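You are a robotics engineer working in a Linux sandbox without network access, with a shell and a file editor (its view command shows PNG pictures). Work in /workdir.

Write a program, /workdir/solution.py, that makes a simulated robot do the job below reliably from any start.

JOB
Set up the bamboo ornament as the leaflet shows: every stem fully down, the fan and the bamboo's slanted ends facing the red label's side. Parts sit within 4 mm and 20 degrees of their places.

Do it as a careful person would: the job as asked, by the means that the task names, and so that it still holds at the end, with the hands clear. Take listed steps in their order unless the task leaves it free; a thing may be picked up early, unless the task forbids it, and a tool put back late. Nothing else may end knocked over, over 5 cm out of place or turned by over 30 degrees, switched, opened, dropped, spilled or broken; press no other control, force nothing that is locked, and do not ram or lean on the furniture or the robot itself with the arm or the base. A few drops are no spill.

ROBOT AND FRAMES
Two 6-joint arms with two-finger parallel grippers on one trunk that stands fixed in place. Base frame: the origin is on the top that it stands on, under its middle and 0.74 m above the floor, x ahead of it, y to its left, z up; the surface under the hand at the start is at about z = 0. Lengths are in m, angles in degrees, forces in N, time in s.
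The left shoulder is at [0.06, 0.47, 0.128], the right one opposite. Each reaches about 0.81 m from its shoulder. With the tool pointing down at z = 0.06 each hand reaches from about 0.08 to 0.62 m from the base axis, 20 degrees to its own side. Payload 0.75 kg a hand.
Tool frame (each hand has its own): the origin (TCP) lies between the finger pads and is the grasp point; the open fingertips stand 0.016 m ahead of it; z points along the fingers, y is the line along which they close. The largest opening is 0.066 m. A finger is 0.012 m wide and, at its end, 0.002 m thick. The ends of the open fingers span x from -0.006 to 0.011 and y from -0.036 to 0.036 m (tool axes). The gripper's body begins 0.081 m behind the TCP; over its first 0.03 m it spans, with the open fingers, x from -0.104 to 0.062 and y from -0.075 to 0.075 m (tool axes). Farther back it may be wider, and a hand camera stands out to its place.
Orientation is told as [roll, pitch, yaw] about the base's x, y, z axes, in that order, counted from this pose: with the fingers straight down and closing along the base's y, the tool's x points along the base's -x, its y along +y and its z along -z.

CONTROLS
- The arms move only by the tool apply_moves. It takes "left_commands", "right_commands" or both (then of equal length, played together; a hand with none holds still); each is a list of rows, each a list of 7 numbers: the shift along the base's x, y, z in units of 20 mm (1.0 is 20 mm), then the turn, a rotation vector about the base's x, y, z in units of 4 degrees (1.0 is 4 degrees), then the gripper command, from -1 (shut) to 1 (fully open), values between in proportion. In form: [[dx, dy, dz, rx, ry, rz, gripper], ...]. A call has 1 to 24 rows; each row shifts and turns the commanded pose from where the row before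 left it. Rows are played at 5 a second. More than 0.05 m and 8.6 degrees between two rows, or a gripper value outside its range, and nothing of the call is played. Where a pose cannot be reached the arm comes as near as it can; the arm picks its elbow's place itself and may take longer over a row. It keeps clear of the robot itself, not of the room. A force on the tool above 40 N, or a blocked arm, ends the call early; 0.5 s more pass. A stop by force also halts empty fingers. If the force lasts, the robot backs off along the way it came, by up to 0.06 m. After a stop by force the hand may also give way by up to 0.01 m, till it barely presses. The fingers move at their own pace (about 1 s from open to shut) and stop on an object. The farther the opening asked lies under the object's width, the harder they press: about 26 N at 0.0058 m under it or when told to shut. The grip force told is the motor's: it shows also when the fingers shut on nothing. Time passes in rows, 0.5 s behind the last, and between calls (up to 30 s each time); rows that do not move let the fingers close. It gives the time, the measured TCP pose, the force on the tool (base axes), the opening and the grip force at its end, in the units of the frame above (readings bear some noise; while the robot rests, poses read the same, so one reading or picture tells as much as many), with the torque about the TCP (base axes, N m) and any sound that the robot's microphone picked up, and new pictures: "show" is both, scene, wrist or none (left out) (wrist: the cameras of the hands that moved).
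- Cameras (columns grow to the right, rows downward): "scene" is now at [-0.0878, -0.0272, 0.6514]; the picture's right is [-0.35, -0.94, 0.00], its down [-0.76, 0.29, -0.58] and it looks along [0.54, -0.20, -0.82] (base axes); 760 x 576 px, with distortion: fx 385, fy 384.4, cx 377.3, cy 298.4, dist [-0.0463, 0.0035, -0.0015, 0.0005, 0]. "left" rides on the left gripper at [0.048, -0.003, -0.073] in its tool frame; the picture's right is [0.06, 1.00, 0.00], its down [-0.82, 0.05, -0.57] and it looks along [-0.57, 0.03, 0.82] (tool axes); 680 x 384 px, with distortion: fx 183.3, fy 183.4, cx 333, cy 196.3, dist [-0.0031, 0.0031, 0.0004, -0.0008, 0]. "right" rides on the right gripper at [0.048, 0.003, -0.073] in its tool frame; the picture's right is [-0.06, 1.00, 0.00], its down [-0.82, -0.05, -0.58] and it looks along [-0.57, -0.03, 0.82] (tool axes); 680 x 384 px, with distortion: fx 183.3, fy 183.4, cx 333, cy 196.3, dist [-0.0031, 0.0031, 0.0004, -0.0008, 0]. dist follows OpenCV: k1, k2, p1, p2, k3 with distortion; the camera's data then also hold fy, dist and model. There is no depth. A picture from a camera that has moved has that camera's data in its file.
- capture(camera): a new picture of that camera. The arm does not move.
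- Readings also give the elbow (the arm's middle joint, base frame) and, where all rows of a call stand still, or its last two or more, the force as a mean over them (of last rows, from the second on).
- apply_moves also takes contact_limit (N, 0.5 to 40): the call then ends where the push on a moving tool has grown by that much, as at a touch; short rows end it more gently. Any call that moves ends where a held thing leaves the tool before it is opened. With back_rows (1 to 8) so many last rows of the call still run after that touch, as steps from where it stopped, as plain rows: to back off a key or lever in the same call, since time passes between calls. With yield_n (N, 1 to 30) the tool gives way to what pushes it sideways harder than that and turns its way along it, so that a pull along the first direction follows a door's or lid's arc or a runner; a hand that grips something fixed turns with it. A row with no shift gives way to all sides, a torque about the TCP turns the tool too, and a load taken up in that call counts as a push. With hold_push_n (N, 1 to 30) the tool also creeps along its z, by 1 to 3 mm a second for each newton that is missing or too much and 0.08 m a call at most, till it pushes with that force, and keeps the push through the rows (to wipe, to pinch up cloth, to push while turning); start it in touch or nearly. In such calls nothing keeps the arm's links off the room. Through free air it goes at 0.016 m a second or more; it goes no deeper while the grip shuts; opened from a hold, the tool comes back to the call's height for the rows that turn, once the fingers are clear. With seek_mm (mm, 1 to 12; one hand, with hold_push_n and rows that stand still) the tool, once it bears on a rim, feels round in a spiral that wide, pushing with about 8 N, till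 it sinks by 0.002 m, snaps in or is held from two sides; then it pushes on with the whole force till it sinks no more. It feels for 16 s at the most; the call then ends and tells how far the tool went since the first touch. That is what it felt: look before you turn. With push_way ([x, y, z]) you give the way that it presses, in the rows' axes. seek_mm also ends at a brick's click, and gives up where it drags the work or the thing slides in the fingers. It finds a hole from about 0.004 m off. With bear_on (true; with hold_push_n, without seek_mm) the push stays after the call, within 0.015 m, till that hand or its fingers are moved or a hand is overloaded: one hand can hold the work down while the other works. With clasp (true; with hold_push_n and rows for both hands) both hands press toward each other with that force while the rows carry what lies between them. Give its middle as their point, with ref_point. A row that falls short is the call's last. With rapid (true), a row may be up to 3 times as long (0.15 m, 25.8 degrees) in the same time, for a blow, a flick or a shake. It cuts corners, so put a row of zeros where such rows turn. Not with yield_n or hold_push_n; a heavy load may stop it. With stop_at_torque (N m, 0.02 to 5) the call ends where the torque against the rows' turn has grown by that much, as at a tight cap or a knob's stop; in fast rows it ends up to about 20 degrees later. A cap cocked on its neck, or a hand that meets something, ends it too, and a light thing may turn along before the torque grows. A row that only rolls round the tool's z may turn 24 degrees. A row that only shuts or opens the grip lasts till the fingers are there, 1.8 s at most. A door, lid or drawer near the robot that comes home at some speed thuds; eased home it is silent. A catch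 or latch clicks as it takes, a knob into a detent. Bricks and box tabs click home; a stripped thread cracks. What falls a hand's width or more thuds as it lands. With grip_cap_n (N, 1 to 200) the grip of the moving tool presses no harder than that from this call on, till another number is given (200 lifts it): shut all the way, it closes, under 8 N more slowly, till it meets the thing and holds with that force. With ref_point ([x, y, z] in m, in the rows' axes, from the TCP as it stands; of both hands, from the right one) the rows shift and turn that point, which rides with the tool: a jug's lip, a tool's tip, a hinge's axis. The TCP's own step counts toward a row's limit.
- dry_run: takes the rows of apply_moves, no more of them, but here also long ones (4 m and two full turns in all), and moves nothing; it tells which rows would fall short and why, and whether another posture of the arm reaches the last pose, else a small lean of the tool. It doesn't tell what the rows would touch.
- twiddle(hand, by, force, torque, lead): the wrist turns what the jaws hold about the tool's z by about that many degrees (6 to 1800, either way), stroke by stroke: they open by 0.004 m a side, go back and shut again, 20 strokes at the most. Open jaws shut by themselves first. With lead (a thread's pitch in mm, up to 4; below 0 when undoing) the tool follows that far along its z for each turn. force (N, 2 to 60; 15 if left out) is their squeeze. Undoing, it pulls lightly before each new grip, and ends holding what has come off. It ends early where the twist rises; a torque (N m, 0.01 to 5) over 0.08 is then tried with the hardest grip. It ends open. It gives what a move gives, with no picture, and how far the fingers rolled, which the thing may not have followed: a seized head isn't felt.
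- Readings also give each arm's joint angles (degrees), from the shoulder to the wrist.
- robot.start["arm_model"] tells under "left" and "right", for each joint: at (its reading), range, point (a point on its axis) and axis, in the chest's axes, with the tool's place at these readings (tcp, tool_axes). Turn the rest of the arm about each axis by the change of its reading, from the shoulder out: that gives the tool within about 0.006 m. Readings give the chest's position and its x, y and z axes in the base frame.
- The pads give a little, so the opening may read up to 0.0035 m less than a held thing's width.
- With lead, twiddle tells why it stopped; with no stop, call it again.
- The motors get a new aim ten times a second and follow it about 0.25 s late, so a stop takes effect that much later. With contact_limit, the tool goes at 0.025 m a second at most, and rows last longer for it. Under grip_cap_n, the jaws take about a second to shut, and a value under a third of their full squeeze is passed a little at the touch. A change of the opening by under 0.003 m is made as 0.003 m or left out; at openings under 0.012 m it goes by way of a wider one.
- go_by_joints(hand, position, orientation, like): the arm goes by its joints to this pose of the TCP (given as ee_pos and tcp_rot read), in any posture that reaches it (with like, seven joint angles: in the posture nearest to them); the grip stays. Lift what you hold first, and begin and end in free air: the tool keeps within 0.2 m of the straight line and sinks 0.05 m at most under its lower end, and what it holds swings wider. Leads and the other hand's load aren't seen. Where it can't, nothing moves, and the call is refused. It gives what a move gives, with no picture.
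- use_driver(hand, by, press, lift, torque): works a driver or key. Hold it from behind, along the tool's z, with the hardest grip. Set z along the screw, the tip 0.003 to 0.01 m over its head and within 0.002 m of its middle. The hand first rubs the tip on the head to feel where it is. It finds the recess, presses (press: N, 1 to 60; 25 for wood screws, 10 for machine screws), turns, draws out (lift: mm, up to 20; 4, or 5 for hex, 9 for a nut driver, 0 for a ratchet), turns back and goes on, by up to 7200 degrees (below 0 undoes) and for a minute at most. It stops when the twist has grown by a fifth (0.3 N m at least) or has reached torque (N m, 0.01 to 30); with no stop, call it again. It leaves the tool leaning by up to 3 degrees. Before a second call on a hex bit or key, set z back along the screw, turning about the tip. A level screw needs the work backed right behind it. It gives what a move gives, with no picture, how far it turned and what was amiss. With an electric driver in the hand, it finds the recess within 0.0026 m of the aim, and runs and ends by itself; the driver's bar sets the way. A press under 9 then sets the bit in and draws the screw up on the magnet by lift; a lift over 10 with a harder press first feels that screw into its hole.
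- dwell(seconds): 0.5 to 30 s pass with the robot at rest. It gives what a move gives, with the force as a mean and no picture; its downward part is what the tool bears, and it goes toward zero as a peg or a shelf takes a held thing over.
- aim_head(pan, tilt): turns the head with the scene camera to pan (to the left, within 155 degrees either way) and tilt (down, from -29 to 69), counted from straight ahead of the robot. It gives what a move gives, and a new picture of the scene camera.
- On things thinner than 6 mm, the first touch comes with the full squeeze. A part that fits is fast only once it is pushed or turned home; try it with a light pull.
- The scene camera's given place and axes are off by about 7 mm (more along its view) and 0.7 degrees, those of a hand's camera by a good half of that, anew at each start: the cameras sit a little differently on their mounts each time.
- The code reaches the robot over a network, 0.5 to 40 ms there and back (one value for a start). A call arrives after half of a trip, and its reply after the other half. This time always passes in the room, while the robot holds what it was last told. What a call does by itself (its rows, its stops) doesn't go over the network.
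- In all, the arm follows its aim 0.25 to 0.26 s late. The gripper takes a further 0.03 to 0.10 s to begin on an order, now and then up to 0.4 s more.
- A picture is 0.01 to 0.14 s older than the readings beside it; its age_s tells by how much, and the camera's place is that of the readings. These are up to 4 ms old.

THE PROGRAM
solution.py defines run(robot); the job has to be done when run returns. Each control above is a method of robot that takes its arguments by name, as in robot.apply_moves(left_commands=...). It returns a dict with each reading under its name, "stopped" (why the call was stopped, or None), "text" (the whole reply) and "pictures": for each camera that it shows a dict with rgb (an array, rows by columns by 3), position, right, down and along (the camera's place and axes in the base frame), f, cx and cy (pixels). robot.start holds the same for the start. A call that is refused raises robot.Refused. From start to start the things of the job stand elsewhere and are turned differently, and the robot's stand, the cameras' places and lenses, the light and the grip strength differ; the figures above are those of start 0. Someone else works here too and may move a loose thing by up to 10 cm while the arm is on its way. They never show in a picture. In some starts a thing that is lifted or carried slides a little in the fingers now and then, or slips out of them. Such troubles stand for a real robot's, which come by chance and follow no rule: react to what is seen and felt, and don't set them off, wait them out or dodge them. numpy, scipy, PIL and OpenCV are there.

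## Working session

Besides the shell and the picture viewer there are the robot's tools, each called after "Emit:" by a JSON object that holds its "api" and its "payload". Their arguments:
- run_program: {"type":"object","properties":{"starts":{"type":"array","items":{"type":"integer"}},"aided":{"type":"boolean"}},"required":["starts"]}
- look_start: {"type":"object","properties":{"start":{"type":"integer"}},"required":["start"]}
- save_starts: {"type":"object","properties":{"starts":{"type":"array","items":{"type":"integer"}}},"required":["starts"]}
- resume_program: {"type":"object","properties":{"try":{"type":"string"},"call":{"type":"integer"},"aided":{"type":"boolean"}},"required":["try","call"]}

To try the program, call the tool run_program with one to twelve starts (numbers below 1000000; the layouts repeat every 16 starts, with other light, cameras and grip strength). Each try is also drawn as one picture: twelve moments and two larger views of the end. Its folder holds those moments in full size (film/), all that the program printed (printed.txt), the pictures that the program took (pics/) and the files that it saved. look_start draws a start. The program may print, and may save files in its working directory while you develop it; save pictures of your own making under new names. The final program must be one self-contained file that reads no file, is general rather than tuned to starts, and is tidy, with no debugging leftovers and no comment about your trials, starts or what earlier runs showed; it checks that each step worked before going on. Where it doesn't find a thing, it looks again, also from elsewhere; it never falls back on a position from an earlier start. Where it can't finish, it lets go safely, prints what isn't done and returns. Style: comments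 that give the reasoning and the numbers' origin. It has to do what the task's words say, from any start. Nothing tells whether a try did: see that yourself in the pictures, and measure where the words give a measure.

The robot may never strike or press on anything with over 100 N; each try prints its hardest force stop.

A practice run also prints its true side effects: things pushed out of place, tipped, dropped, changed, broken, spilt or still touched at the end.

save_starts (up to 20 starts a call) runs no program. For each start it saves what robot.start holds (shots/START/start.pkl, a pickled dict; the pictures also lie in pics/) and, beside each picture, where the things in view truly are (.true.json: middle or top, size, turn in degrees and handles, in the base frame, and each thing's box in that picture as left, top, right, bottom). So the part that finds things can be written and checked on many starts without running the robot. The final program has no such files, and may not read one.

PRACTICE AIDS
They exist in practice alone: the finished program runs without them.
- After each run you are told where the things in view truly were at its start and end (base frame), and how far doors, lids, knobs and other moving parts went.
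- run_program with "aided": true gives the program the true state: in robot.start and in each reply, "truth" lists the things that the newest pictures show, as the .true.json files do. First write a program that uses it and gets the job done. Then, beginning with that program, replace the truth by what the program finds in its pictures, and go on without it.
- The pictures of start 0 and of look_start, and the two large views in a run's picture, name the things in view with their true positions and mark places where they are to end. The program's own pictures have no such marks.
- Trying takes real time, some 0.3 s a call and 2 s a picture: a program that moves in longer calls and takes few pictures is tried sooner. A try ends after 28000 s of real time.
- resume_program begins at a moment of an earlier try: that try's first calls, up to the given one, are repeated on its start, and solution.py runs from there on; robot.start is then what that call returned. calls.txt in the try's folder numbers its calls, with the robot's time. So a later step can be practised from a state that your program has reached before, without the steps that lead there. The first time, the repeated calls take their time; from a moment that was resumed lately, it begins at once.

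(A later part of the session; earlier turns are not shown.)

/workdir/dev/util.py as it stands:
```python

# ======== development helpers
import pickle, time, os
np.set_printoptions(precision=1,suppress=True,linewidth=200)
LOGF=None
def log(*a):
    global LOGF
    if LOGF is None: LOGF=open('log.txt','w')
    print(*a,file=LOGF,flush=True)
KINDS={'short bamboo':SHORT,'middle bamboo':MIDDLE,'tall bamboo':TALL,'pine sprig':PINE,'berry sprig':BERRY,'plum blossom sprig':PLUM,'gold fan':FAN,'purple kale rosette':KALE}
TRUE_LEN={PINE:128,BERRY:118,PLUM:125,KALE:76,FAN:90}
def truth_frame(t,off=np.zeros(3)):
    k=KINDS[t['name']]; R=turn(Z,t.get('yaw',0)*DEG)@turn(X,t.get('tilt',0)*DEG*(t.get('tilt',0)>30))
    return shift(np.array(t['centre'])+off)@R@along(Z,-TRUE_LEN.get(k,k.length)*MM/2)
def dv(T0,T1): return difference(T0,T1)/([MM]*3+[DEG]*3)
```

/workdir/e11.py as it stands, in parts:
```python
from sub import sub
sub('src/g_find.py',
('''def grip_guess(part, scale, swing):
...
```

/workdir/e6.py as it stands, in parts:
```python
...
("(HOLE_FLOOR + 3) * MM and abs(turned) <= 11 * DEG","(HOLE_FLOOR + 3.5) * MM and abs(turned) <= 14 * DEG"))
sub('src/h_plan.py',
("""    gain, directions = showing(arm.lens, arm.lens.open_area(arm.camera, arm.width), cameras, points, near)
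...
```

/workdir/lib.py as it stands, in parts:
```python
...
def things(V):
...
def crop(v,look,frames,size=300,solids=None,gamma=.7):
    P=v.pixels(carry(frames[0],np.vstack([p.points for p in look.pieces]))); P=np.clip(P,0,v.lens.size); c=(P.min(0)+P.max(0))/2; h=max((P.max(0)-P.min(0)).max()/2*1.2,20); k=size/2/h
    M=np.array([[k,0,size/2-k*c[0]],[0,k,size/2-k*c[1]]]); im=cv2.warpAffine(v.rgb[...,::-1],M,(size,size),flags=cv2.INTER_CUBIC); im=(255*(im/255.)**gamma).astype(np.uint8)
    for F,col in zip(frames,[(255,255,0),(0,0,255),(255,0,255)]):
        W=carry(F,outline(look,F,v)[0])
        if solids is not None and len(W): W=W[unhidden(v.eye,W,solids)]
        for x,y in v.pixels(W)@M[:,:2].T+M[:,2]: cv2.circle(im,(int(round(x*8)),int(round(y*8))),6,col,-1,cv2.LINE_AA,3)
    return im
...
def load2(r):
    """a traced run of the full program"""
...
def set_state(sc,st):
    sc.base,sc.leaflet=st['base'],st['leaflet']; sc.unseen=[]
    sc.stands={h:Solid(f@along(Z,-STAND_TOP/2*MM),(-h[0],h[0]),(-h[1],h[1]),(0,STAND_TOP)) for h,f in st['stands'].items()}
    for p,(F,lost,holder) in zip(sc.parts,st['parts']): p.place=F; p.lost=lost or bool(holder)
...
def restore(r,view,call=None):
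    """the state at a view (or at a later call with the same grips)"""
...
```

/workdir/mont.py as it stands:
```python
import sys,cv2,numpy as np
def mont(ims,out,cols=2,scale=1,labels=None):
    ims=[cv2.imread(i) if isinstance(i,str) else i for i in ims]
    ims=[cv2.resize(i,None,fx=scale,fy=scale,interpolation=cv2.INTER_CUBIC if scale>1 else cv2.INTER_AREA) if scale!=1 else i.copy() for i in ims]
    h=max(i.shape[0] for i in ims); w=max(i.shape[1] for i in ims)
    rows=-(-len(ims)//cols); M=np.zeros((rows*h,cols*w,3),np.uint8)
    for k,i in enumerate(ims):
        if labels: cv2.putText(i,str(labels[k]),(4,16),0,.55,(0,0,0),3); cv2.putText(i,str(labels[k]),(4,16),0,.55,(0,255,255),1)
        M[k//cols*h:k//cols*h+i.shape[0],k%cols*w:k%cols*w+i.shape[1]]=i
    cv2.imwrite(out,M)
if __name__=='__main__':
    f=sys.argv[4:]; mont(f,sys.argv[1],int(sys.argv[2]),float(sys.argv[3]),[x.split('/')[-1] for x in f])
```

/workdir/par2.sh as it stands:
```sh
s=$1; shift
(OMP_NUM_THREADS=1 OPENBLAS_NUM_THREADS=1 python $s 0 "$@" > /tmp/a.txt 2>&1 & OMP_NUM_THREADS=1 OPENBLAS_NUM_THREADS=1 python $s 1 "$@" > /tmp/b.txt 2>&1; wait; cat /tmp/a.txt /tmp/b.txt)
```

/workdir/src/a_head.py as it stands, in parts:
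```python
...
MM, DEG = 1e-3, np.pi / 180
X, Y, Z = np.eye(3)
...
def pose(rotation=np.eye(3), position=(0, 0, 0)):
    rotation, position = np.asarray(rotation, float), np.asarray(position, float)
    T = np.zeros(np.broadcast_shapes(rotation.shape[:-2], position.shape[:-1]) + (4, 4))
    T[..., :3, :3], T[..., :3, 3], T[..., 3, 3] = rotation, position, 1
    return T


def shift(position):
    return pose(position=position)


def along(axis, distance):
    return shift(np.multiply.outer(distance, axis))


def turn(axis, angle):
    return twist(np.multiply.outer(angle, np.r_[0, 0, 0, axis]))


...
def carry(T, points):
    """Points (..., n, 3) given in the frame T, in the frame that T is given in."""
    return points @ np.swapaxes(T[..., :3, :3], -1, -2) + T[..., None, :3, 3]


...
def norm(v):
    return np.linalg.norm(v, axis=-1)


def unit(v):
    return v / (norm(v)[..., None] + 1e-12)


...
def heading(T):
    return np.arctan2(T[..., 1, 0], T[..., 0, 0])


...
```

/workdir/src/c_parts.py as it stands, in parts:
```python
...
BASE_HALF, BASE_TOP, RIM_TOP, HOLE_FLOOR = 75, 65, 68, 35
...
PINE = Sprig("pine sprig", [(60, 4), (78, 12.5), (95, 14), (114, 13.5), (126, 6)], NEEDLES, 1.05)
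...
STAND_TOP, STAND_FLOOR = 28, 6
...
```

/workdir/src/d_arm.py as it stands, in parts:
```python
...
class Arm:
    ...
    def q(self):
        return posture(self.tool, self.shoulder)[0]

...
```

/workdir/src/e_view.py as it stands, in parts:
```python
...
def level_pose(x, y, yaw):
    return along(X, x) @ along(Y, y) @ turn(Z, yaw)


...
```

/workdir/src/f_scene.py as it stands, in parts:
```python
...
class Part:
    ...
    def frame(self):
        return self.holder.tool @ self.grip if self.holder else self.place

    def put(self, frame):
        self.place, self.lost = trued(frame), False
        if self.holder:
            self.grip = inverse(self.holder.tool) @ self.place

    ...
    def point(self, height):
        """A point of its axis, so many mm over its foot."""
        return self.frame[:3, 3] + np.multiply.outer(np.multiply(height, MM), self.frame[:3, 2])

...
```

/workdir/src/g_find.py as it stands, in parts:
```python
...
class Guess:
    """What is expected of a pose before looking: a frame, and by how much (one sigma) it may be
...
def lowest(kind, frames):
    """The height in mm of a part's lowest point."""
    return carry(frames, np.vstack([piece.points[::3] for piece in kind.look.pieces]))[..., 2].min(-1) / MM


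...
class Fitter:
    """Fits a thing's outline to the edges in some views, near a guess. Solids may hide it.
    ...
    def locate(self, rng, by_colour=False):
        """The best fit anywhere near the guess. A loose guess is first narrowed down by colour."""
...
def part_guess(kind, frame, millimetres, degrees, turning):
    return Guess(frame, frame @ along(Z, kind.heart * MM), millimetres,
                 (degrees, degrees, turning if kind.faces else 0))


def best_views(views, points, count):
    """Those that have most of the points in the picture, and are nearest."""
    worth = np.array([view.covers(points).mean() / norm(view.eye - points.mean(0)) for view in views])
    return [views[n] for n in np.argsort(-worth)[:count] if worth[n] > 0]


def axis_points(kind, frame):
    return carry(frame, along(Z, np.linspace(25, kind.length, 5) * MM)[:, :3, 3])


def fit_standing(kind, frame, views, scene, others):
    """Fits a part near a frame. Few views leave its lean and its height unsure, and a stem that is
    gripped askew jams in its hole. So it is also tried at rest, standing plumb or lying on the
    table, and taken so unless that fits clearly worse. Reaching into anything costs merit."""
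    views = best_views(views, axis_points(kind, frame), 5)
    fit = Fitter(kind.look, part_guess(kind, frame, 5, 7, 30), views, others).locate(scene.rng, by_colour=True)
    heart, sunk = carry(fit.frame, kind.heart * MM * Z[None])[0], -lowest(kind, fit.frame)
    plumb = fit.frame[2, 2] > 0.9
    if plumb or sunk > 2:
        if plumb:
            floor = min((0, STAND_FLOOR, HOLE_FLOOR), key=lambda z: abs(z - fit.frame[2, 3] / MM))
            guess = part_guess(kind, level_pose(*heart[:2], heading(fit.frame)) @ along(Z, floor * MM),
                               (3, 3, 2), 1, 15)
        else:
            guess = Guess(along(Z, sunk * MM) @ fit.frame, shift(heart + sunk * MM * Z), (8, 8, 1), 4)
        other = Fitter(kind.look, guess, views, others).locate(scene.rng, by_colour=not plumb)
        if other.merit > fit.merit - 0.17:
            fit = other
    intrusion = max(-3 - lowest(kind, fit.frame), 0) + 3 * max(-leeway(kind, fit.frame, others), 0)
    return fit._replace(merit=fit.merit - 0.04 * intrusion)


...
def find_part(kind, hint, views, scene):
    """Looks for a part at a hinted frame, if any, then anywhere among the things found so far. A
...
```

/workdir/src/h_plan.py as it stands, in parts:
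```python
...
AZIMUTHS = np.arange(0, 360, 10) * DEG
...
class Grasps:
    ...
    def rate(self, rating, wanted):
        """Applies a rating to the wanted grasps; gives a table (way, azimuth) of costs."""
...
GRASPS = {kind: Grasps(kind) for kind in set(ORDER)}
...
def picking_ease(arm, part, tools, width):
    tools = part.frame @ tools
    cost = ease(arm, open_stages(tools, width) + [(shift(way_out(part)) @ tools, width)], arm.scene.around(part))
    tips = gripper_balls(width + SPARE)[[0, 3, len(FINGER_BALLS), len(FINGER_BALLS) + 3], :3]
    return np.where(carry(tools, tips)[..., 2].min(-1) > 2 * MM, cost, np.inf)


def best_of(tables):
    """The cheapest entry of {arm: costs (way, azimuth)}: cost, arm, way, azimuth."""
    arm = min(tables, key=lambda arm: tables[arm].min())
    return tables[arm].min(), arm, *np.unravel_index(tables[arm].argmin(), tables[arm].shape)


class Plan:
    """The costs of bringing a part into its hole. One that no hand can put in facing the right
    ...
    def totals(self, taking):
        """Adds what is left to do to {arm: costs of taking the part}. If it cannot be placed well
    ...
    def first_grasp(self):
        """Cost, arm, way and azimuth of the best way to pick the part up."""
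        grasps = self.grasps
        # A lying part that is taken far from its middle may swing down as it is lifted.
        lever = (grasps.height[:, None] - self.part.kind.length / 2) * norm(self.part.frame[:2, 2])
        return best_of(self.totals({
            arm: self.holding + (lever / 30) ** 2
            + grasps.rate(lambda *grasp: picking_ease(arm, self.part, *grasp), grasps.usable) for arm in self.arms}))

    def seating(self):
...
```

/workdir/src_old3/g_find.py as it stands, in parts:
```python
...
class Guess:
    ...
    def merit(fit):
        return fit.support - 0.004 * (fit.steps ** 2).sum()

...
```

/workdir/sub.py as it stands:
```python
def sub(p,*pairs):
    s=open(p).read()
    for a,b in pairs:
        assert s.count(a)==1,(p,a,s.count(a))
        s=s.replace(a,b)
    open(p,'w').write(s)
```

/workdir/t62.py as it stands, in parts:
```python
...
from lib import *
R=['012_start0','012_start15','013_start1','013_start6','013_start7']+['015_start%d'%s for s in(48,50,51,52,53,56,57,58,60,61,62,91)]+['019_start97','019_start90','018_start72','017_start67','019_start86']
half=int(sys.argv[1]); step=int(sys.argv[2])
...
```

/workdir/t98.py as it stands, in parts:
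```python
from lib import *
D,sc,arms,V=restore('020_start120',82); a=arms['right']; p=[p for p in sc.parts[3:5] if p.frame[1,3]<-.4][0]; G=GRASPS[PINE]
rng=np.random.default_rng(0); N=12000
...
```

```bash
cd /workdir && python - <<'E'
from sub import sub
sub('src/h_plan.py',
('''        return best_of(self.totals({
            arm: self.holding + (lever / 30) ** 2
            + grasps.rate(lambda *grasp: picking_ease(arm, self.part, *grasp), grasps.usable) for arm in self.arms}))
''','''        for _ in range(1 if part.kind.faces else 4):
            best = best_of(self.totals({
                arm: self.holding + (lever / 30) ** 2
                + grasps.rate(lambda *grasp: picking_ease(arm, part, *grasp), grasps.usable) for arm in self.arms}))
            if np.isfinite(best[0]):
                break
            if not part.kind.faces:  # it is the same all round, so the gaps between the azimuths can be tried
                part.put(part.frame @ turn(Z, AZIMUTHS[1] / 4))
        return best
'''),
('''        grasps = self.grasps
        # A lying part that is taken far from its middle may swing down as it is lifted.
        lever = (grasps.height[:, None] - self.part.kind.length / 2) * norm(self.part.frame[:2, 2])
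''','''        part, grasps = self.part, self.grasps
        # A lying part that is taken far from its middle may swing down as it is lifted.
        lever = (grasps.height[:, None] - part.kind.length / 2) * norm(part.frame[:2, 2])
'''))
E
cat > t100.py <<'E'
from lib import *
D,sc,arms,V=restore('020_start120',82); A=list(arms.values()); p=[p for p in sc.parts[3:5] if p.frame[1,3]<-.36 and not p.upright][0]; G=GRASPS[PINE]
print([ (q.kind.name,q.lost,(q.frame[:3,3]/MM).round().tolist()) for q in sc.parts[3:5]], sc.base[:2,3])
F=p.frame
for hole in 3,4:
  pl=Plan(A,p,hole,0)
  for roll in 0,2.5,5,7.5:
    p.put(F@turn(Z,roll*DEG)); o=[]
    for a in A:
        c=G.rate(lambda *g: picking_ease(a,p,*g),G.usable); o.append('%s pick %.1f (%d) tot %.1f'%(a.side,c.min(),np.isfinite(c).sum(),(c+pl.home[a]+pl.holding).min()))
    print(hole,roll,o)
  p.put(F); t=time.time(); print(pl.first_grasp(),time.time()-t)
E
python t100.py; sed -i "s/'019_start86'\]/'019_start86','020_start117','020_start120']/" t62.py; bash par2.sh t62.py 1 2>&1 | cut -c1-220
```

```text
[('pine sprig', False, [245.0, -428.0, 14.0]), ('pine sprig', False, [217.0, -234.0, 35.0])] [ 0.2 -0.2]
3 0 ['right pick inf (0) tot inf', 'left pick inf (0) tot inf']
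3 2.5 ['right pick 3.9 (2) tot 8.2', 'left pick inf (0) tot inf']
3 5 ['right pick 4.3 (1) tot 9.1', 'left pick inf (0) tot inf']
3 7.5 ['right pick 4.2 (2) tot inf', 'left pick inf (0) tot inf']
(np.float64(9.40445699219412), <lib.Arm object at 0x7fcd4fa846e0>, np.int64(193), np.int64(4)) 0.5421743392944336
4 0 ['right pick inf (0) tot inf', 'left pick inf (0) tot inf']
4 2.5 ['right pick 3.9 (2) tot 5.8', 'left pick inf (0) tot inf']
4 5 ['right pick 4.3 (1) tot 6.4', 'left pick inf (0) tot inf']
4 7.5 ['right pick 4.2 (2) tot 8.0', 'left pick inf (0) tot inf']
(np.float64(6.9827984268889844), <lib.Arm object at 0x7fcd4fa846e0>, np.int64(193), np.int64(4)) 0.5600442886352539
t0 gold 1/2/3 [1.06 c0.10] 21.2s
t1 midd 1/0/-2 [1.07 c0.12]; plum 3/16/0 [1.11 c0.43]; kale 1/0/0 [0.98 c0.24] 10.8s
t7 gold 2/0/-1 [0.99 c-0.05]; kale 1/36/0 [0.96 c0.41] 13.1s
50 midd 1/1/-4 [0.71 c0.32]; gold none; kale 1/0/0 [0.83 c-0.02] 19.4s
52 gold 5/2/3 [0.78 c-0.32]; kale 2/0/0 [0.83 c0.08]; pine 2/2/0 [0.77 c0.38]; pine 2/0/0 [0.78 c0.53] 23.6s
56 shor 3/0/3 [0.81 c0.04] 26.1s
58 gold 2/1/-3 [1.16 c0.22] 13.6s
61 shor 29/0/-102 [0.53 c-0.27]; plum 1/0/0 [1.05 c0.17] 14.4s
91 plum 2/0/0 [0.94 c0.15]; gold 2/1/4 [0.95 c-0.09]; kale 2/93/0 [0.86 c0.62] 17.2s
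90 shor 3/1/0 [1.05 c0.23]; gold 3/0/-1 [1.01 c0.19] 12.5s
67 shor 1/1/1 [1.01 c0.11]; gold 1/0/-1 [0.84 c-0.02] 14.3s
17 gold 1/0/-0 [0.93 c-0.22]; kale 3/0/0 [0.90 c0.02]; pine 7/172/0 [0.75 c0.39] 22.0s
good 102/108  mean merit 1.009  false accepted 4
15 gold 1/0/-0 [1.10 c-0.01] 9.5s
t6 shor 1/1/1 [0.89 c0.10]; gold 5/0/0 [0.69 c-0.42] 19.1s
48 gold 1/1/-0 [1.04 c0.20]; kale 1/1/0 [0.88 c0.23] 17.5s
51 gold 1/0/-1 [0.98 c0.24]; kale 1/0/0 [1.05 c0.17] 12.7s
53 tall 3/0/1 [0.97 c0.19]; midd 1/0/0 [0.81 c0.20]; shor 2/0/1 [0.76 c0.02]; plum 3/0/0 [1.01 c-0.03]; gold 1/0/0 [1.01 c-0.14]; kale 4/0/0 [0.95 c0.14]; pine 8/173/0 [0.77 c0.39] 26.7s
57 kale 3/0/0 [1.01 c0.12] 17.2s
60 tall 2/0/1 [0.78 c0.30]; midd 2/0/-0 [0.80 c0.30]; shor 2/0/1 [0.80 c0.01]; plum 6/0/0 [1.09 c0.11]; gold 2/1/-0 [0.90 c0.08]; kale 2/0/0 [1.04 c0.22] 27.3s
62 gold 0/0/1 [0.93 c-0.08]; kale 0/0/0 [0.99 c0.16]; pine 76/92/0 [1.05 c0.63] 11.4s
97 midd 1/0/-2 [1.14 c0.13]; shor 1/1/1 [0.95 c0.09]; plum 18/9/0 [0.96 c0.11]; kale 1/0/0 [1.04 c0.15] 15.0s
72 shor 2/1/2 [0.85 c0.11]; gold 4/0/1 [0.80 c-0.29] 14.8s
86 shor 1/0/1 [0.90 c0.18]; plum 1/0/0 [0.92 c0.06]; gold 2/0/-0 [1.01 c0.13] 14.1s
20 gold 2/1/4 [0.94 c-0.06] 16.1s
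good 105/108  mean merit 1.017  false accepted 3
```

```bash
cd /workdir && python - <<'E'
from lib import *
for r in '020_start117','015_start53':
    D,sc,arms,V=load2(r); n=[i for i,d in enumerate(D['views']) if d['tag'] not in('survey',) and not d['tag'].startswith('take')][0]
    S=[V[i] for i in range(n)]; set_state(sc,D["views"][n]["state"])
    b=[t for v in S for t in v.truth or [] if t['name']=='ornament base'][0]; T=shift(sc.base[:3,3]-np.array(b['centre'])*[1,1,0])
    tr=[t for k,t in things(S).items() if k.startswith('pine')]; print(r,n,[(np.round((T[:3,3]+t['centre'])*1000).tolist(),t.get('yaw')) for t in tr])
    p=min(sc.parts[3:5],key=lambda p:norm(p.point(64)[:2]-[.118,-.143])); hint=p.frame; p.lost=True
    for k in range(15,n+1):
      for h in None,hint:
        f=find_part(PINE,h,S[:k],sc); print('  ',k,'%.2f'%f.merit,(f.frame[:3,3]/MM).round(),(carry(f.frame,np.array([[0,0,.064]]))[0]/MM).round(),f.frame[:3,2].round(2).tolist())
E
```

```text
020_start117 18 [([161.0, -259.0, 15.0], 23.0), ([119.0, -143.0, 15.0], 104.0)]
   15 0.78 [ 178. -127.   -0.] [ 117. -144.    8.] [-0.95, -0.27, 0.13]
   15 0.79 [ 178. -127.   -0.] [ 117. -144.    8.] [-0.95, -0.28, 0.13]
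   16 0.88 [ 177. -127.    1.] [ 115. -144.    9.] [-0.96, -0.27, 0.12]
   16 0.87 [ 177. -127.    1.] [ 116. -144.    9.] [-0.96, -0.27, 0.12]
   17 0.86 [ 177. -127.    1.] [ 116. -144.    9.] [-0.95, -0.27, 0.13]
   17 0.88 [ 179. -127.    1.] [ 117. -144.    9.] [-0.96, -0.27, 0.12]
   18 0.88 [ 177. -127.    1.] [ 116. -144.    9.] [-0.96, -0.27, 0.12]
   18 0.86 [ 177. -127.    1.] [ 116. -144.    9.] [-0.95, -0.27, 0.12]
015_start53 18 [([161.0, -261.0, 15.0], 23.0), ([119.0, -145.0, 15.0], 104.0)]
   15 0.79 [ 183. -127.    1.] [ 121. -141.    9.] [-0.97, -0.21, 0.12]
   15 0.81 [ 182. -127.    1.] [ 120. -142.    9.] [-0.97, -0.23, 0.12]
   16 0.73 [ 183. -127.    1.] [ 121. -141.    9.] [-0.97, -0.22, 0.12]
   16 0.79 [ 183. -127.    1.] [ 121. -141.    9.] [-0.97, -0.21, 0.12]
   17 0.73 [ 182. -127.    1.] [ 120. -142.    9.] [-0.97, -0.23, 0.12]
   17 0.80 [ 182. -127.    1.] [ 120. -142.    9.] [-0.97, -0.22, 0.12]
   18 0.75 [ 182. -127.    1.] [ 120. -142.    9.] [-0.97, -0.23, 0.12]
   18 0.79 [ 182. -127.    1.] [ 120. -141.    9.] [-0.97, -0.22, 0.12]
```

```bash
cd /workdir && cat > t101.py <<'E'
from lib import *
r='020_start117'
D,sc,arms,V=load2(r); n=[i for i,d in enumerate(D['views']) if d['tag'] not in('survey',) and not d['tag'].startswith('take')][0]
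S=[V[i] for i in range(n)]; set_state(sc,D["views"][n]["state"])
b=[t for v in S for t in v.truth or [] if t['name']=='ornament base'][0]; T=shift(sc.base[:3,3]-np.array(b['centre'])*[1,1,0])
tr=[t for k,t in things(S).items() if k.startswith('pine')][1]; print(tr)
p=min(sc.parts[3:5],key=lambda p:norm(p.point(64)[:2]-[.118,-.143])); hint=p.frame; p.lost=True
f=find_part(PINE,hint,S,sc); TF=T@truth_frame(tr); print(TF[:3,3]/MM,TF[:3,2])
vs=best_views(S,axis_points(PINE,f.frame),5); print([v.n for v in vs])
flat=pose(Rotation.align_vectors([unit(f.frame[:3,2]*[1,1,0])],[Z])[0].as_matrix(),f.frame[:3,3]*[1,1,0]+15*MM*Z)
for F in TF,flat:
    g=Fitter(PINE.look,part_guess(PINE,F,3,3,0),vs,sc.things()).locate(sc.rng); print('%.2f'%g.merit,g.count,g.frame[:3,3]/MM,g.frame[:3,2])
cv2.imwrite('v/a.png',np.hstack([crop(v,PINE.look,[f.frame,flat],400,sc.things()) for v in vs]))
E
python t101.py
```

```text
{'name': 'pine sprig', 'centre': [0.12, -0.142, 0.015], 'size': [0.03, 0.03, 0.128], 'yaw': 104.0, 'tilt': 90, 'foot_top_z': [-0.003, 0.033]}
[  56.5 -159.    15. ] [1.  0.2 0. ]
[1, 5, 8, 15, 0]
0.31 263 [  58.9 -160.7   26.6] [ 1.   0.3 -0.1]
0.88 252 [ 178.4 -126.8    2.5] [-1.  -0.3  0.1]
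```

View /workdir/v/a.png

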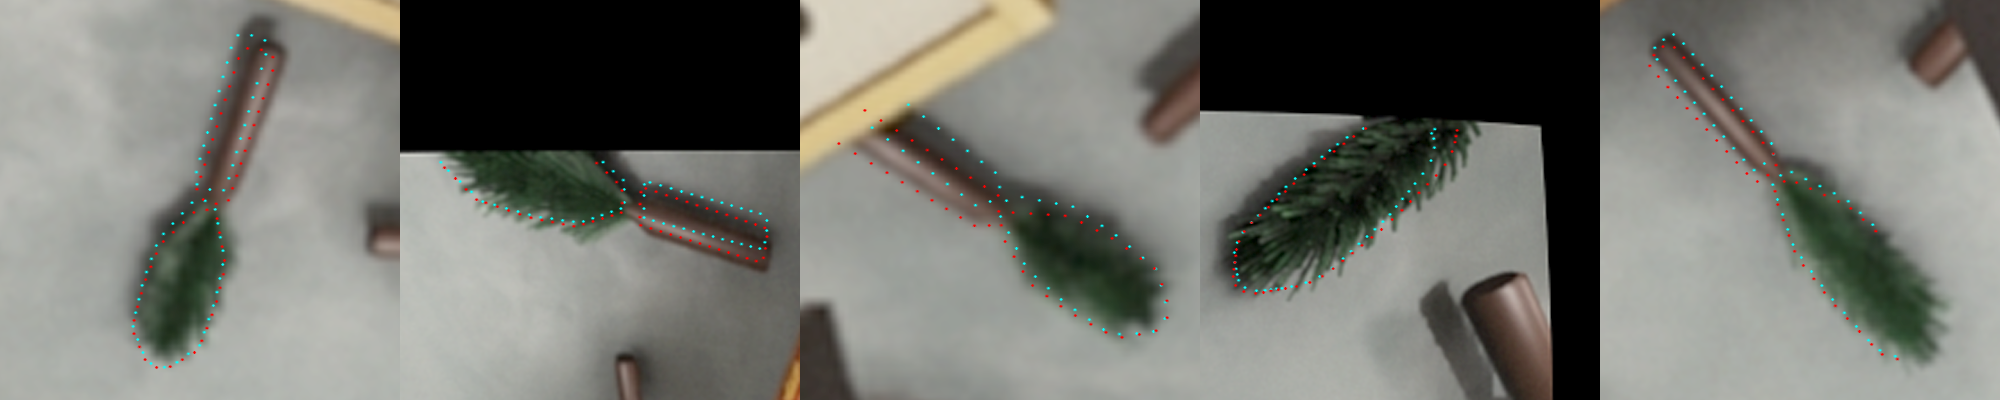

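```bash
cd /workdir && cat >> t101.py <<'E'
for r in '020_start117','015_start53':
  D,sc,arms,V=load2(r); n=[i for i,d in enumerate(D['views']) if d['tag'] not in('survey',) and not d['tag'].startswith('take')][0]
  S=[V[i] for i in range(n)]; set_state(sc,D["views"][n]["state"])
  p=min(sc.parts[3:5],key=lambda p:norm(p.point(64)[:2]-[.118,-.143])); hint=p.frame; p.lost=True
  for k in 15,16,18:
    f=find_part(PINE,hint,S[:k],sc); vs=best_views(S[:k],axis_points(PINE,f.frame),5)
    heart=carry(f.frame,PINE.heart*MM*Z[None])[0]
    flat=shift(heart)@pose(Rotation.align_vectors([unit(f.frame[:3,2]*[1,1,0])],[f.frame[:3,2]])[0].as_matrix())@shift(-heart)@f.frame
    flat=along(Z,-lowest(PINE,flat)*MM)@flat
    for sz,sr in (1,1),(1.5,1.5),(2,2):
      g=Fitter(PINE.look,Guess(flat,shift(carry(flat,np.array([[0,0,.064]]))[0]),(6,6,sz),(sr,sr,4)),vs,sc.things()).locate(sc.rng,by_colour=True); print(k,'%.2f -> %.2f'%(f.merit,g.merit),g.count,g.frame[:3,3]/MM,g.frame[:3,2].round(2).tolist())
E
python t101.py | tail -18
```

```text
15 0.78 -> 0.81 257 [ 180.5 -129.6   15.2] [-0.97, -0.25, -0.01]
15 0.78 -> 0.80 252 [ 180.3 -132.4    8.3] [-0.97, -0.24, 0.03]
15 0.78 -> 0.79 245 [ 179.2 -127.5    2.6] [-0.97, -0.25, 0.05]
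16 0.87 -> 0.88 255 [ 180.6 -129.6   15.1] [-0.97, -0.25, -0.01]
16 0.87 -> 0.87 257 [ 180.7 -129.5   15.8] [-0.97, -0.25, -0.01]
16 0.87 -> 0.82 253 [ 178.6 -127.1    4.1] [-0.97, -0.26, 0.04]
18 0.90 -> 0.88 256 [ 180.7 -129.6   15.3] [-0.97, -0.25, -0.01]
18 0.90 -> 0.88 257 [ 180.7 -129.5   15.8] [-0.97, -0.25, -0.01]
18 0.90 -> 0.83 250 [ 180.1 -126.5    3.8] [-0.96, -0.26, 0.05]
15 0.80 -> 0.91 253 [ 180.8 -129.8   15.5] [-0.97, -0.25, -0.01]
15 0.80 -> 0.92 252 [ 180.9 -129.8   15.8] [-0.97, -0.24, -0.01]
15 0.80 -> 0.86 249 [ 178.5 -127.     3.6] [-0.96, -0.26, 0.06]
16 0.80 -> 0.91 253 [ 180.8 -129.8   15.5] [-0.97, -0.25, -0.01]
16 0.80 -> 0.92 253 [ 180.9 -129.8   15.8] [-0.97, -0.24, -0.01]
16 0.80 -> 0.86 248 [ 178.6 -127.     3.6] [-0.96, -0.26, 0.06]
18 0.85 -> 0.73 262 [ 178.8 -124.5   11.3] [-0.97, -0.25, 0.02]
18 0.85 -> 0.76 262 [ 178.5 -124.6   10.5] [-0.97, -0.25, 0.02]
18 0.85 -> 0.76 262 [ 177.8 -124.9    9.9] [-0.97, -0.26, 0.02]
```

```bash
cd /workdir && python - <<'E'
s=open('src/g_find.py').read()
a=s.index('def fit_standing'); b=s.index('    intrusion = max(')
s=s[:a]+'''def rest_guess(kind, frame):
    """The pose at rest that a fit may have missed, or None. Few views leave a part's lean unsure,
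    and a stem that is gripped askew jams in its hole; so a standing part is tried plumb. A lying
    stem that seems to reach into the table has been taken for its shadow, and is tried level."""
    axis, heart = frame[:3, 2], carry(frame, kind.heart * MM * Z[None])[0]
    if axis[2] > 0.9:
        floor = min((0, STAND_FLOOR, HOLE_FLOOR), key=lambda z: abs(z - frame[2, 3] / MM))
        plumb = level_pose(*heart[:2], heading(frame)) @ along(Z, floor * MM)
        return part_guess(kind, plumb, (3, 3, 2), 1, 15)
    if abs(axis[2]) < 0.2 and lowest(kind, frame) < -2:
        level = shift(heart) @ turn(unit(np.cross(Z, axis)), np.arcsin(axis[2])) @ shift(-heart) @ frame
        level = along(Z, -lowest(kind, level) * MM) @ level
        return Guess(level, shift((heart + level[:3, 3]) / 2), (6, 6, 1), (1, 1, 4))
    return None


def fit_standing(kind, frame, views, scene, others):
    """Fits a part near a frame. A pose at rest is taken unless it fits clearly worse, and a fit
    that reaches into the table or into other things loses merit."""
    views = best_views(views, axis_points(kind, frame), 5)
    fit = Fitter(kind.look, part_guess(kind, frame, 5, 7, 30), views, others).locate(scene.rng, by_colour=True)
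    guess = rest_guess(kind, fit.frame)
    if guess:
        rest = Fitter(kind.look, guess, views, others).locate(scene.rng, by_colour=fit.frame[2, 2] < 0.5)
        fit = rest if rest.merit > fit.merit - 0.17 else fit
'''+s[b:]
open('src/g_find.py','w').write(s)
E
python - <<'E'
from lib import *
for r in '020_start117','015_start53':
    D,sc,arms,V=load2(r); n=[i for i,d in enumerate(D['views']) if d['tag'] not in('survey',) and not d['tag'].startswith('take')][0]
    S=[V[i] for i in range(n)]; set_state(sc,D["views"][n]["state"])
    p=min(sc.parts[3:5],key=lambda p:norm(p.point(64)[:2]-[.118,-.143])); hint=p.frame; p.lost=True
    for k in range(15,n+1):
      for h in None,hint:
        f=find_part(PINE,h,S[:k],sc); print('  ',k,'%.2f'%f.merit,(f.frame[:3,3]/MM).round(),f.frame[:3,2].round(2).tolist())
E
sed -n '/================ 7/,$p' runs/020_start118/log.txt | grep -v "fit#" | head -40 | cut -c1-230;  sed -n '/================ 7/,$p' runs/020_start118/log.txt | grep "fit#" | head -24 | cut -c1-170
```

```text
   15 0.81 [ 181. -130.   15.] [-0.97, -0.25, -0.01]
   15 0.81 [ 181. -130.   15.] [-0.97, -0.25, -0.01]
   16 0.87 [ 181. -130.   15.] [-0.97, -0.25, -0.0]
   16 0.88 [ 181. -130.   15.] [-0.97, -0.25, -0.01]
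   17 0.86 [ 181. -130.   15.] [-0.97, -0.25, -0.01]
   17 0.88 [ 181. -130.   15.] [-0.97, -0.25, -0.01]
   18 0.88 [ 181. -130.   15.] [-0.97, -0.25, -0.0]
   18 0.88 [ 181. -130.   15.] [-0.97, -0.25, -0.01]
   15 0.75 [ 181. -124.   11.] [-0.97, -0.25, 0.01]
   15 0.76 [ 179. -124.   12.] [-0.97, -0.26, 0.01]
   16 0.70 [ 180. -125.   12.] [-0.97, -0.24, -0.0]
   16 0.72 [ 179. -124.   12.] [-0.97, -0.25, 0.01]
   17 0.86 [ 181. -130.   15.] [-0.97, -0.25, -0.01]
   17 0.72 [ 180. -124.   12.] [-0.97, -0.24, 0.01]
   18 0.70 [ 180. -125.   13.] [-0.97, -0.24, 0.0]
   18 0.82 [ 181. -132.   11.] [-0.97, -0.25, 0.01]
[632 c295 cpu77 r95634] fill ================ 7 gold fan
     first_grasp -> cost 1.2
[632 c295 cpu77 r95635] pick ('right', 'gold fan', 'h80 t0 d0 az180', 'TRUE [-1.1 -1.9  1.2] tilt 0/1 yaw -45.0/-47')
       settle [ 0.9  2.1 -0.1  1.1  0.1  1.9] 1 [-1.  -1.1  0.1  0.2  0.  -0.1]
       settle [ 0.1 -0.8 -3.6  0.3 -0.1  0.2] 1 [-0.6  0.4 -0.1 -0.3 -0.2 -0.4]
       shut 3.0 27.5
     pick -> width 3.0 force [ -3.2 -11.3  -3.7]
     seating -> cost 1.1
[652 c307 cpu78 r95664] insert ('right', 'turned 180')
     sight -> foot [ 2.  -0.8 27.3] axis [-0.  -0.2]
       settle [ 1.  -1.8 -5.3 -0.  -0.2 -0.4] 1 [-0.7 -0.2  0.3  0.2 -0.2  0.2]
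     sight -> foot [-0.4  1.8 15.5] axis [-0.  -1.2]
     lower (-0.4 1.3 10.4|4.3) (-1.0 -0.7 2.5|3.4) (0.1 -0.2 1.9|5.6) (1.1 -0.1 1.9|13.8) (-0.2 -0.9 2.1|-2.7)
     sight -> foot [0.7 1.8 3.7] axis [-0.  -3.1]
       settle [ 3.2  0.4  1.  -0.5 -2.7 -0.9] 1 [-0.7  0.3 -1.8  0.4 -0.3  0.1]
     lower (1.0 1.8 11.3|3.8) (0.5 -0.9 3.5|1.8) (0.4 -1.0 3.0|8.5) (1.3 -0.9 2.8|12.5) (0.8 -0.7 2.9|-3.6)
     sight -> foot [ 0.5 -1.1  3.7] axis [-1.2  0. ]
       settle [ 1.5  1.5  1.4  1.   0.4 -0.7] 0 [ 1.5  1.5  1.4  1.   0.4 -0.7]
     lower (0.1 1.9 6.3|4.1) (-1.6 1.1 4.3|1.5) (-0.4 0.7 3.1|13.3) (0.5 0.9 2.9|14.8) (1.1 -0.3 3.0|-3.1)
     sight -> foot [ 1.8 -1.1  3.5] axis [-1.4 -0.2]
       settle [ 2.3  1.2  1.9  0.9  0.2 -1.2] 1 [-0.2  0.8 -0.5  0.3  0.  -0.3]
     lower (0.5 -0.1 9.4|2.5) (-0.4 -2.0 3.1|4.6) (-0.1 -1.9 3.1|8.7) (0.4 -1.8 3.2|14.8) (0.2 -1.8 3.5|-1.1)
     sight -> foot [ 1.9 -0.8  3.9] axis [-0.5 -0.5]
       settle [ 3.2  0.1  0.5 -0.   0.   0.6] 1 [ 1.1 -1.1 -0.8 -0.1  0.2  0.1]
     lower (3.0 0.7 8.3|4.1) (1.2 0.7 5.7|2.5) (1.8 1.2 2.9|6.6) (2.0 1.3 2.9|9.4) (2.2 1.4 2.9|8.8) (2.1 1.5 3.0|0.8)
     sight -> foot [1.9 0.4 2.4] axis [-0.1 -0. ]
       settle [ 1.6 -1.5 -0.3 -0.3  0.7  0.5] 0 [ 1.6 -1.5 -0.3 -0.3  0.7  0.5]
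     lower (-0.2 1.0 9.1|3.2) (0.7 1.9 2.7|2.9) (-0.2 2.7 -1.0|2.7) (-0.5 2.7 -4.3|2.9) (-0.4 2.9 -8.2|3.2) (-0.6 2.6 -13.4|2.9) (-0.3 2.7 -18.5|4.1)
     sight -> foot [ -0.3   1.4 -20. ] axis [0.1 1.8]
     verify -> gold   z 1.1 yaw 175
[723 c376 cpu82 r95790] fill ================ 8 kale rosette
     first_grasp -> cost 37.8
[723 c376 cpu84 r95791] pick ('left', 'kale rosette', 'h62 t50 d0 az190', '')
       settle [ 2.  -1.3  5.7  0.1 -1.2 -0.3] 0 [ 2.  -1.3  5.7  0.1 -1.2 -0.3]
       settle [ 0.2  0.6  0.8 -0.4  0.1  0.3] 0 [ 0.2  0.6  0.8 -0.4  0.1  0.3]
       shut 37.7 27.3
     pick -> width 37.7 force [-1.8  2.  -5.2]
     seating -> cost inf
[742 c385 cpu84 r95812] hand_over 
[747 c386 cpu86 r95821] pick ('right', 'kale rosette', 'h29 t180 d0 az270', 'TRUE [-1.1 -0.8 -1. ] tilt 84/85 yaw -22.0/-102')
      fit#129 gold  [106] 1.04/53  [-0.  -1.3  0.2 -1.4 -0.   2.1] TRUE [ 0.3 -0.5  1.1] tilt 0/0 yaw -45.0/-45 col -0.14
      fit#130 gold  [107] 1.00/23  [-0.2  0.2 -0.  -0.1  0.1  1.1] TRUE [ 0.  -0.3  1.3] tilt 1/1 yaw -45.0/-44
      fit#131 block [107] 0.87/91  [-2.9  0.7  0.   0.   0.  -0.8] 
      fit#132 gold  [108, 109] 1.31/90  [ 0.3 -0.   1.8  0.3 -0.2  0.3] TRUE [ 0.1 -2.  -1.3] tilt 0/0 yaw -92.0/-92
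      fit#133 gold  [110, 111] 1.25/103  [-0.5  0.3  0.7 -0.1 -1.3  0.6] TRUE [ 0.2 -1.4 -1.5] tilt 0/1 yaw -92.0/-92
      fit#134 gold  [112, 113] 1.15/115  [-0.4  0.2  1.3  0.3 -1.6  0.3] TRUE [ 0.1 -2.3 -3.6] tilt 0/3 yaw -92.0/-92
      fit#135 gold  [114, 115] 1.10/64  [-0.6  0.5  0.  -0.8  0.3  1. ] TRUE [ 0.9 -1.8 -2.7] tilt 3/1 yaw -94.0/-92
      fit#136 gold  [116, 117] 1.05/66  [ 0.1  0.4  0.2  0.  -0.1  0.4] TRUE [ 0.2 -1.8 -3.5] tilt 3/1 yaw -93.0/-91
      fit#137 gold  [118, 119] 1.11/66  [ 0.1 -0.3  0.1  0.   0.1 -0.6] TRUE [ 0.4 -1.7 -2.9] tilt 2/1 yaw -95.0/-93
      fit#138 gold  [120, 121] 1.12/69  [ 0.2 -0.4 -0.8  0.4  0.8 -0.4] TRUE [ 0.2 -1.8 -2.4] tilt 2/0 yaw -94.0/-93
      fit#139 gold  [122, 123] 1.10/67  [ 0.2  0.  -0.7 -0.2  1.   0.2] TRUE [-0.  -1.8 -2. ] tilt 3/2 yaw -94.0/-93
      fit#140 gold  [124, 125] 0.97/100  [-0.  -0.1  1.1  0.3 -0.1 -4.5] TRUE [ 0.1 -0.2 -1.1] tilt 0/0 yaw -98.0/-98 col 0.20
      fit#141 kale  [126] 1.41/118  [ 2.5  0.7  0.5  0.2 -1.2  0. ] TRUE [ 1.2  0.6 -0.4] tilt 0/1 yaw 5.0/-158 col -0.21
      fit#142 kale  [127] 1.31/110  [-1.3 -0.   1.1 -0.6 -0.4  0. ] TRUE [ 1.4  2.2 -1.2] tilt 0/1 yaw 5.0/-158
      fit#143 kale  [128, 129] 1.12/173  [ 0.3 -0.4 -2.5 -0.2 -2.   0. ] TRUE [0.2 0.6 0.1] tilt 84/83 yaw -22.0/-110
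      fit#144 kale  [128, 129] 1.10/174  [ 0.2 -0.4 -2.6 -0.1 -2.2  0. ] TRUE [0.3 0.7 0.1] tilt 84/83 yaw -22.0/-110
      fit#145 kale  [128, 129] 1.10/174  [ 0.2 -0.4 -2.6 -0.1 -2.2  0. ] TRUE [0.3 0.7 0.1] tilt 84/83 yaw -22.0/-110
      fit#146 kale  [128, 129] 1.10/174  [ 0.2 -0.4 -2.6 -0.1 -2.2  0. ] TRUE [0.3 0.7 0.1] tilt 84/83 yaw -22.0/-110
      fit#147 kale  [130, 131] 1.10/117  [-0.4  0.3 -0.6  0.1  0.3  0. ] TRUE [0.7 0.7 1.2] tilt 77/77 yaw -67.0/119
      fit#148 kale  [130, 131] 1.10/118  [-0.9  0.5 -0.1  0.2  1.1  0. ] TRUE [0.5 0.2 0.8] tilt 77/78 yaw -67.0/119
      fit#149 kale  [130, 131] 1.10/118  [-0.9  0.4 -0.1  0.2  1.   0. ] TRUE [0.5 0.3 0.8] tilt 77/78 yaw -67.0/119
      fit#150 kale  [130, 131] 1.10/118  [-0.9  0.4 -0.1  0.1  1.1  0. ] TRUE [0.5 0.3 0.8] tilt 77/78 yaw -67.0/119
      fit#151 kale  [132, 133] 0.82/119  [-0.5 -0.1  0.3 -0.1  0.2  0. ] TRUE [0.4 0.3 1.1] tilt 77/77 yaw -45.0/146
      fit#152 kale  [132, 133] 0.83/118  [-0.6 -0.   0.5 -0.3  0.2  0. ] TRUE [0.3 0.1 1. ] tilt 77/77 yaw -45.0/146
```

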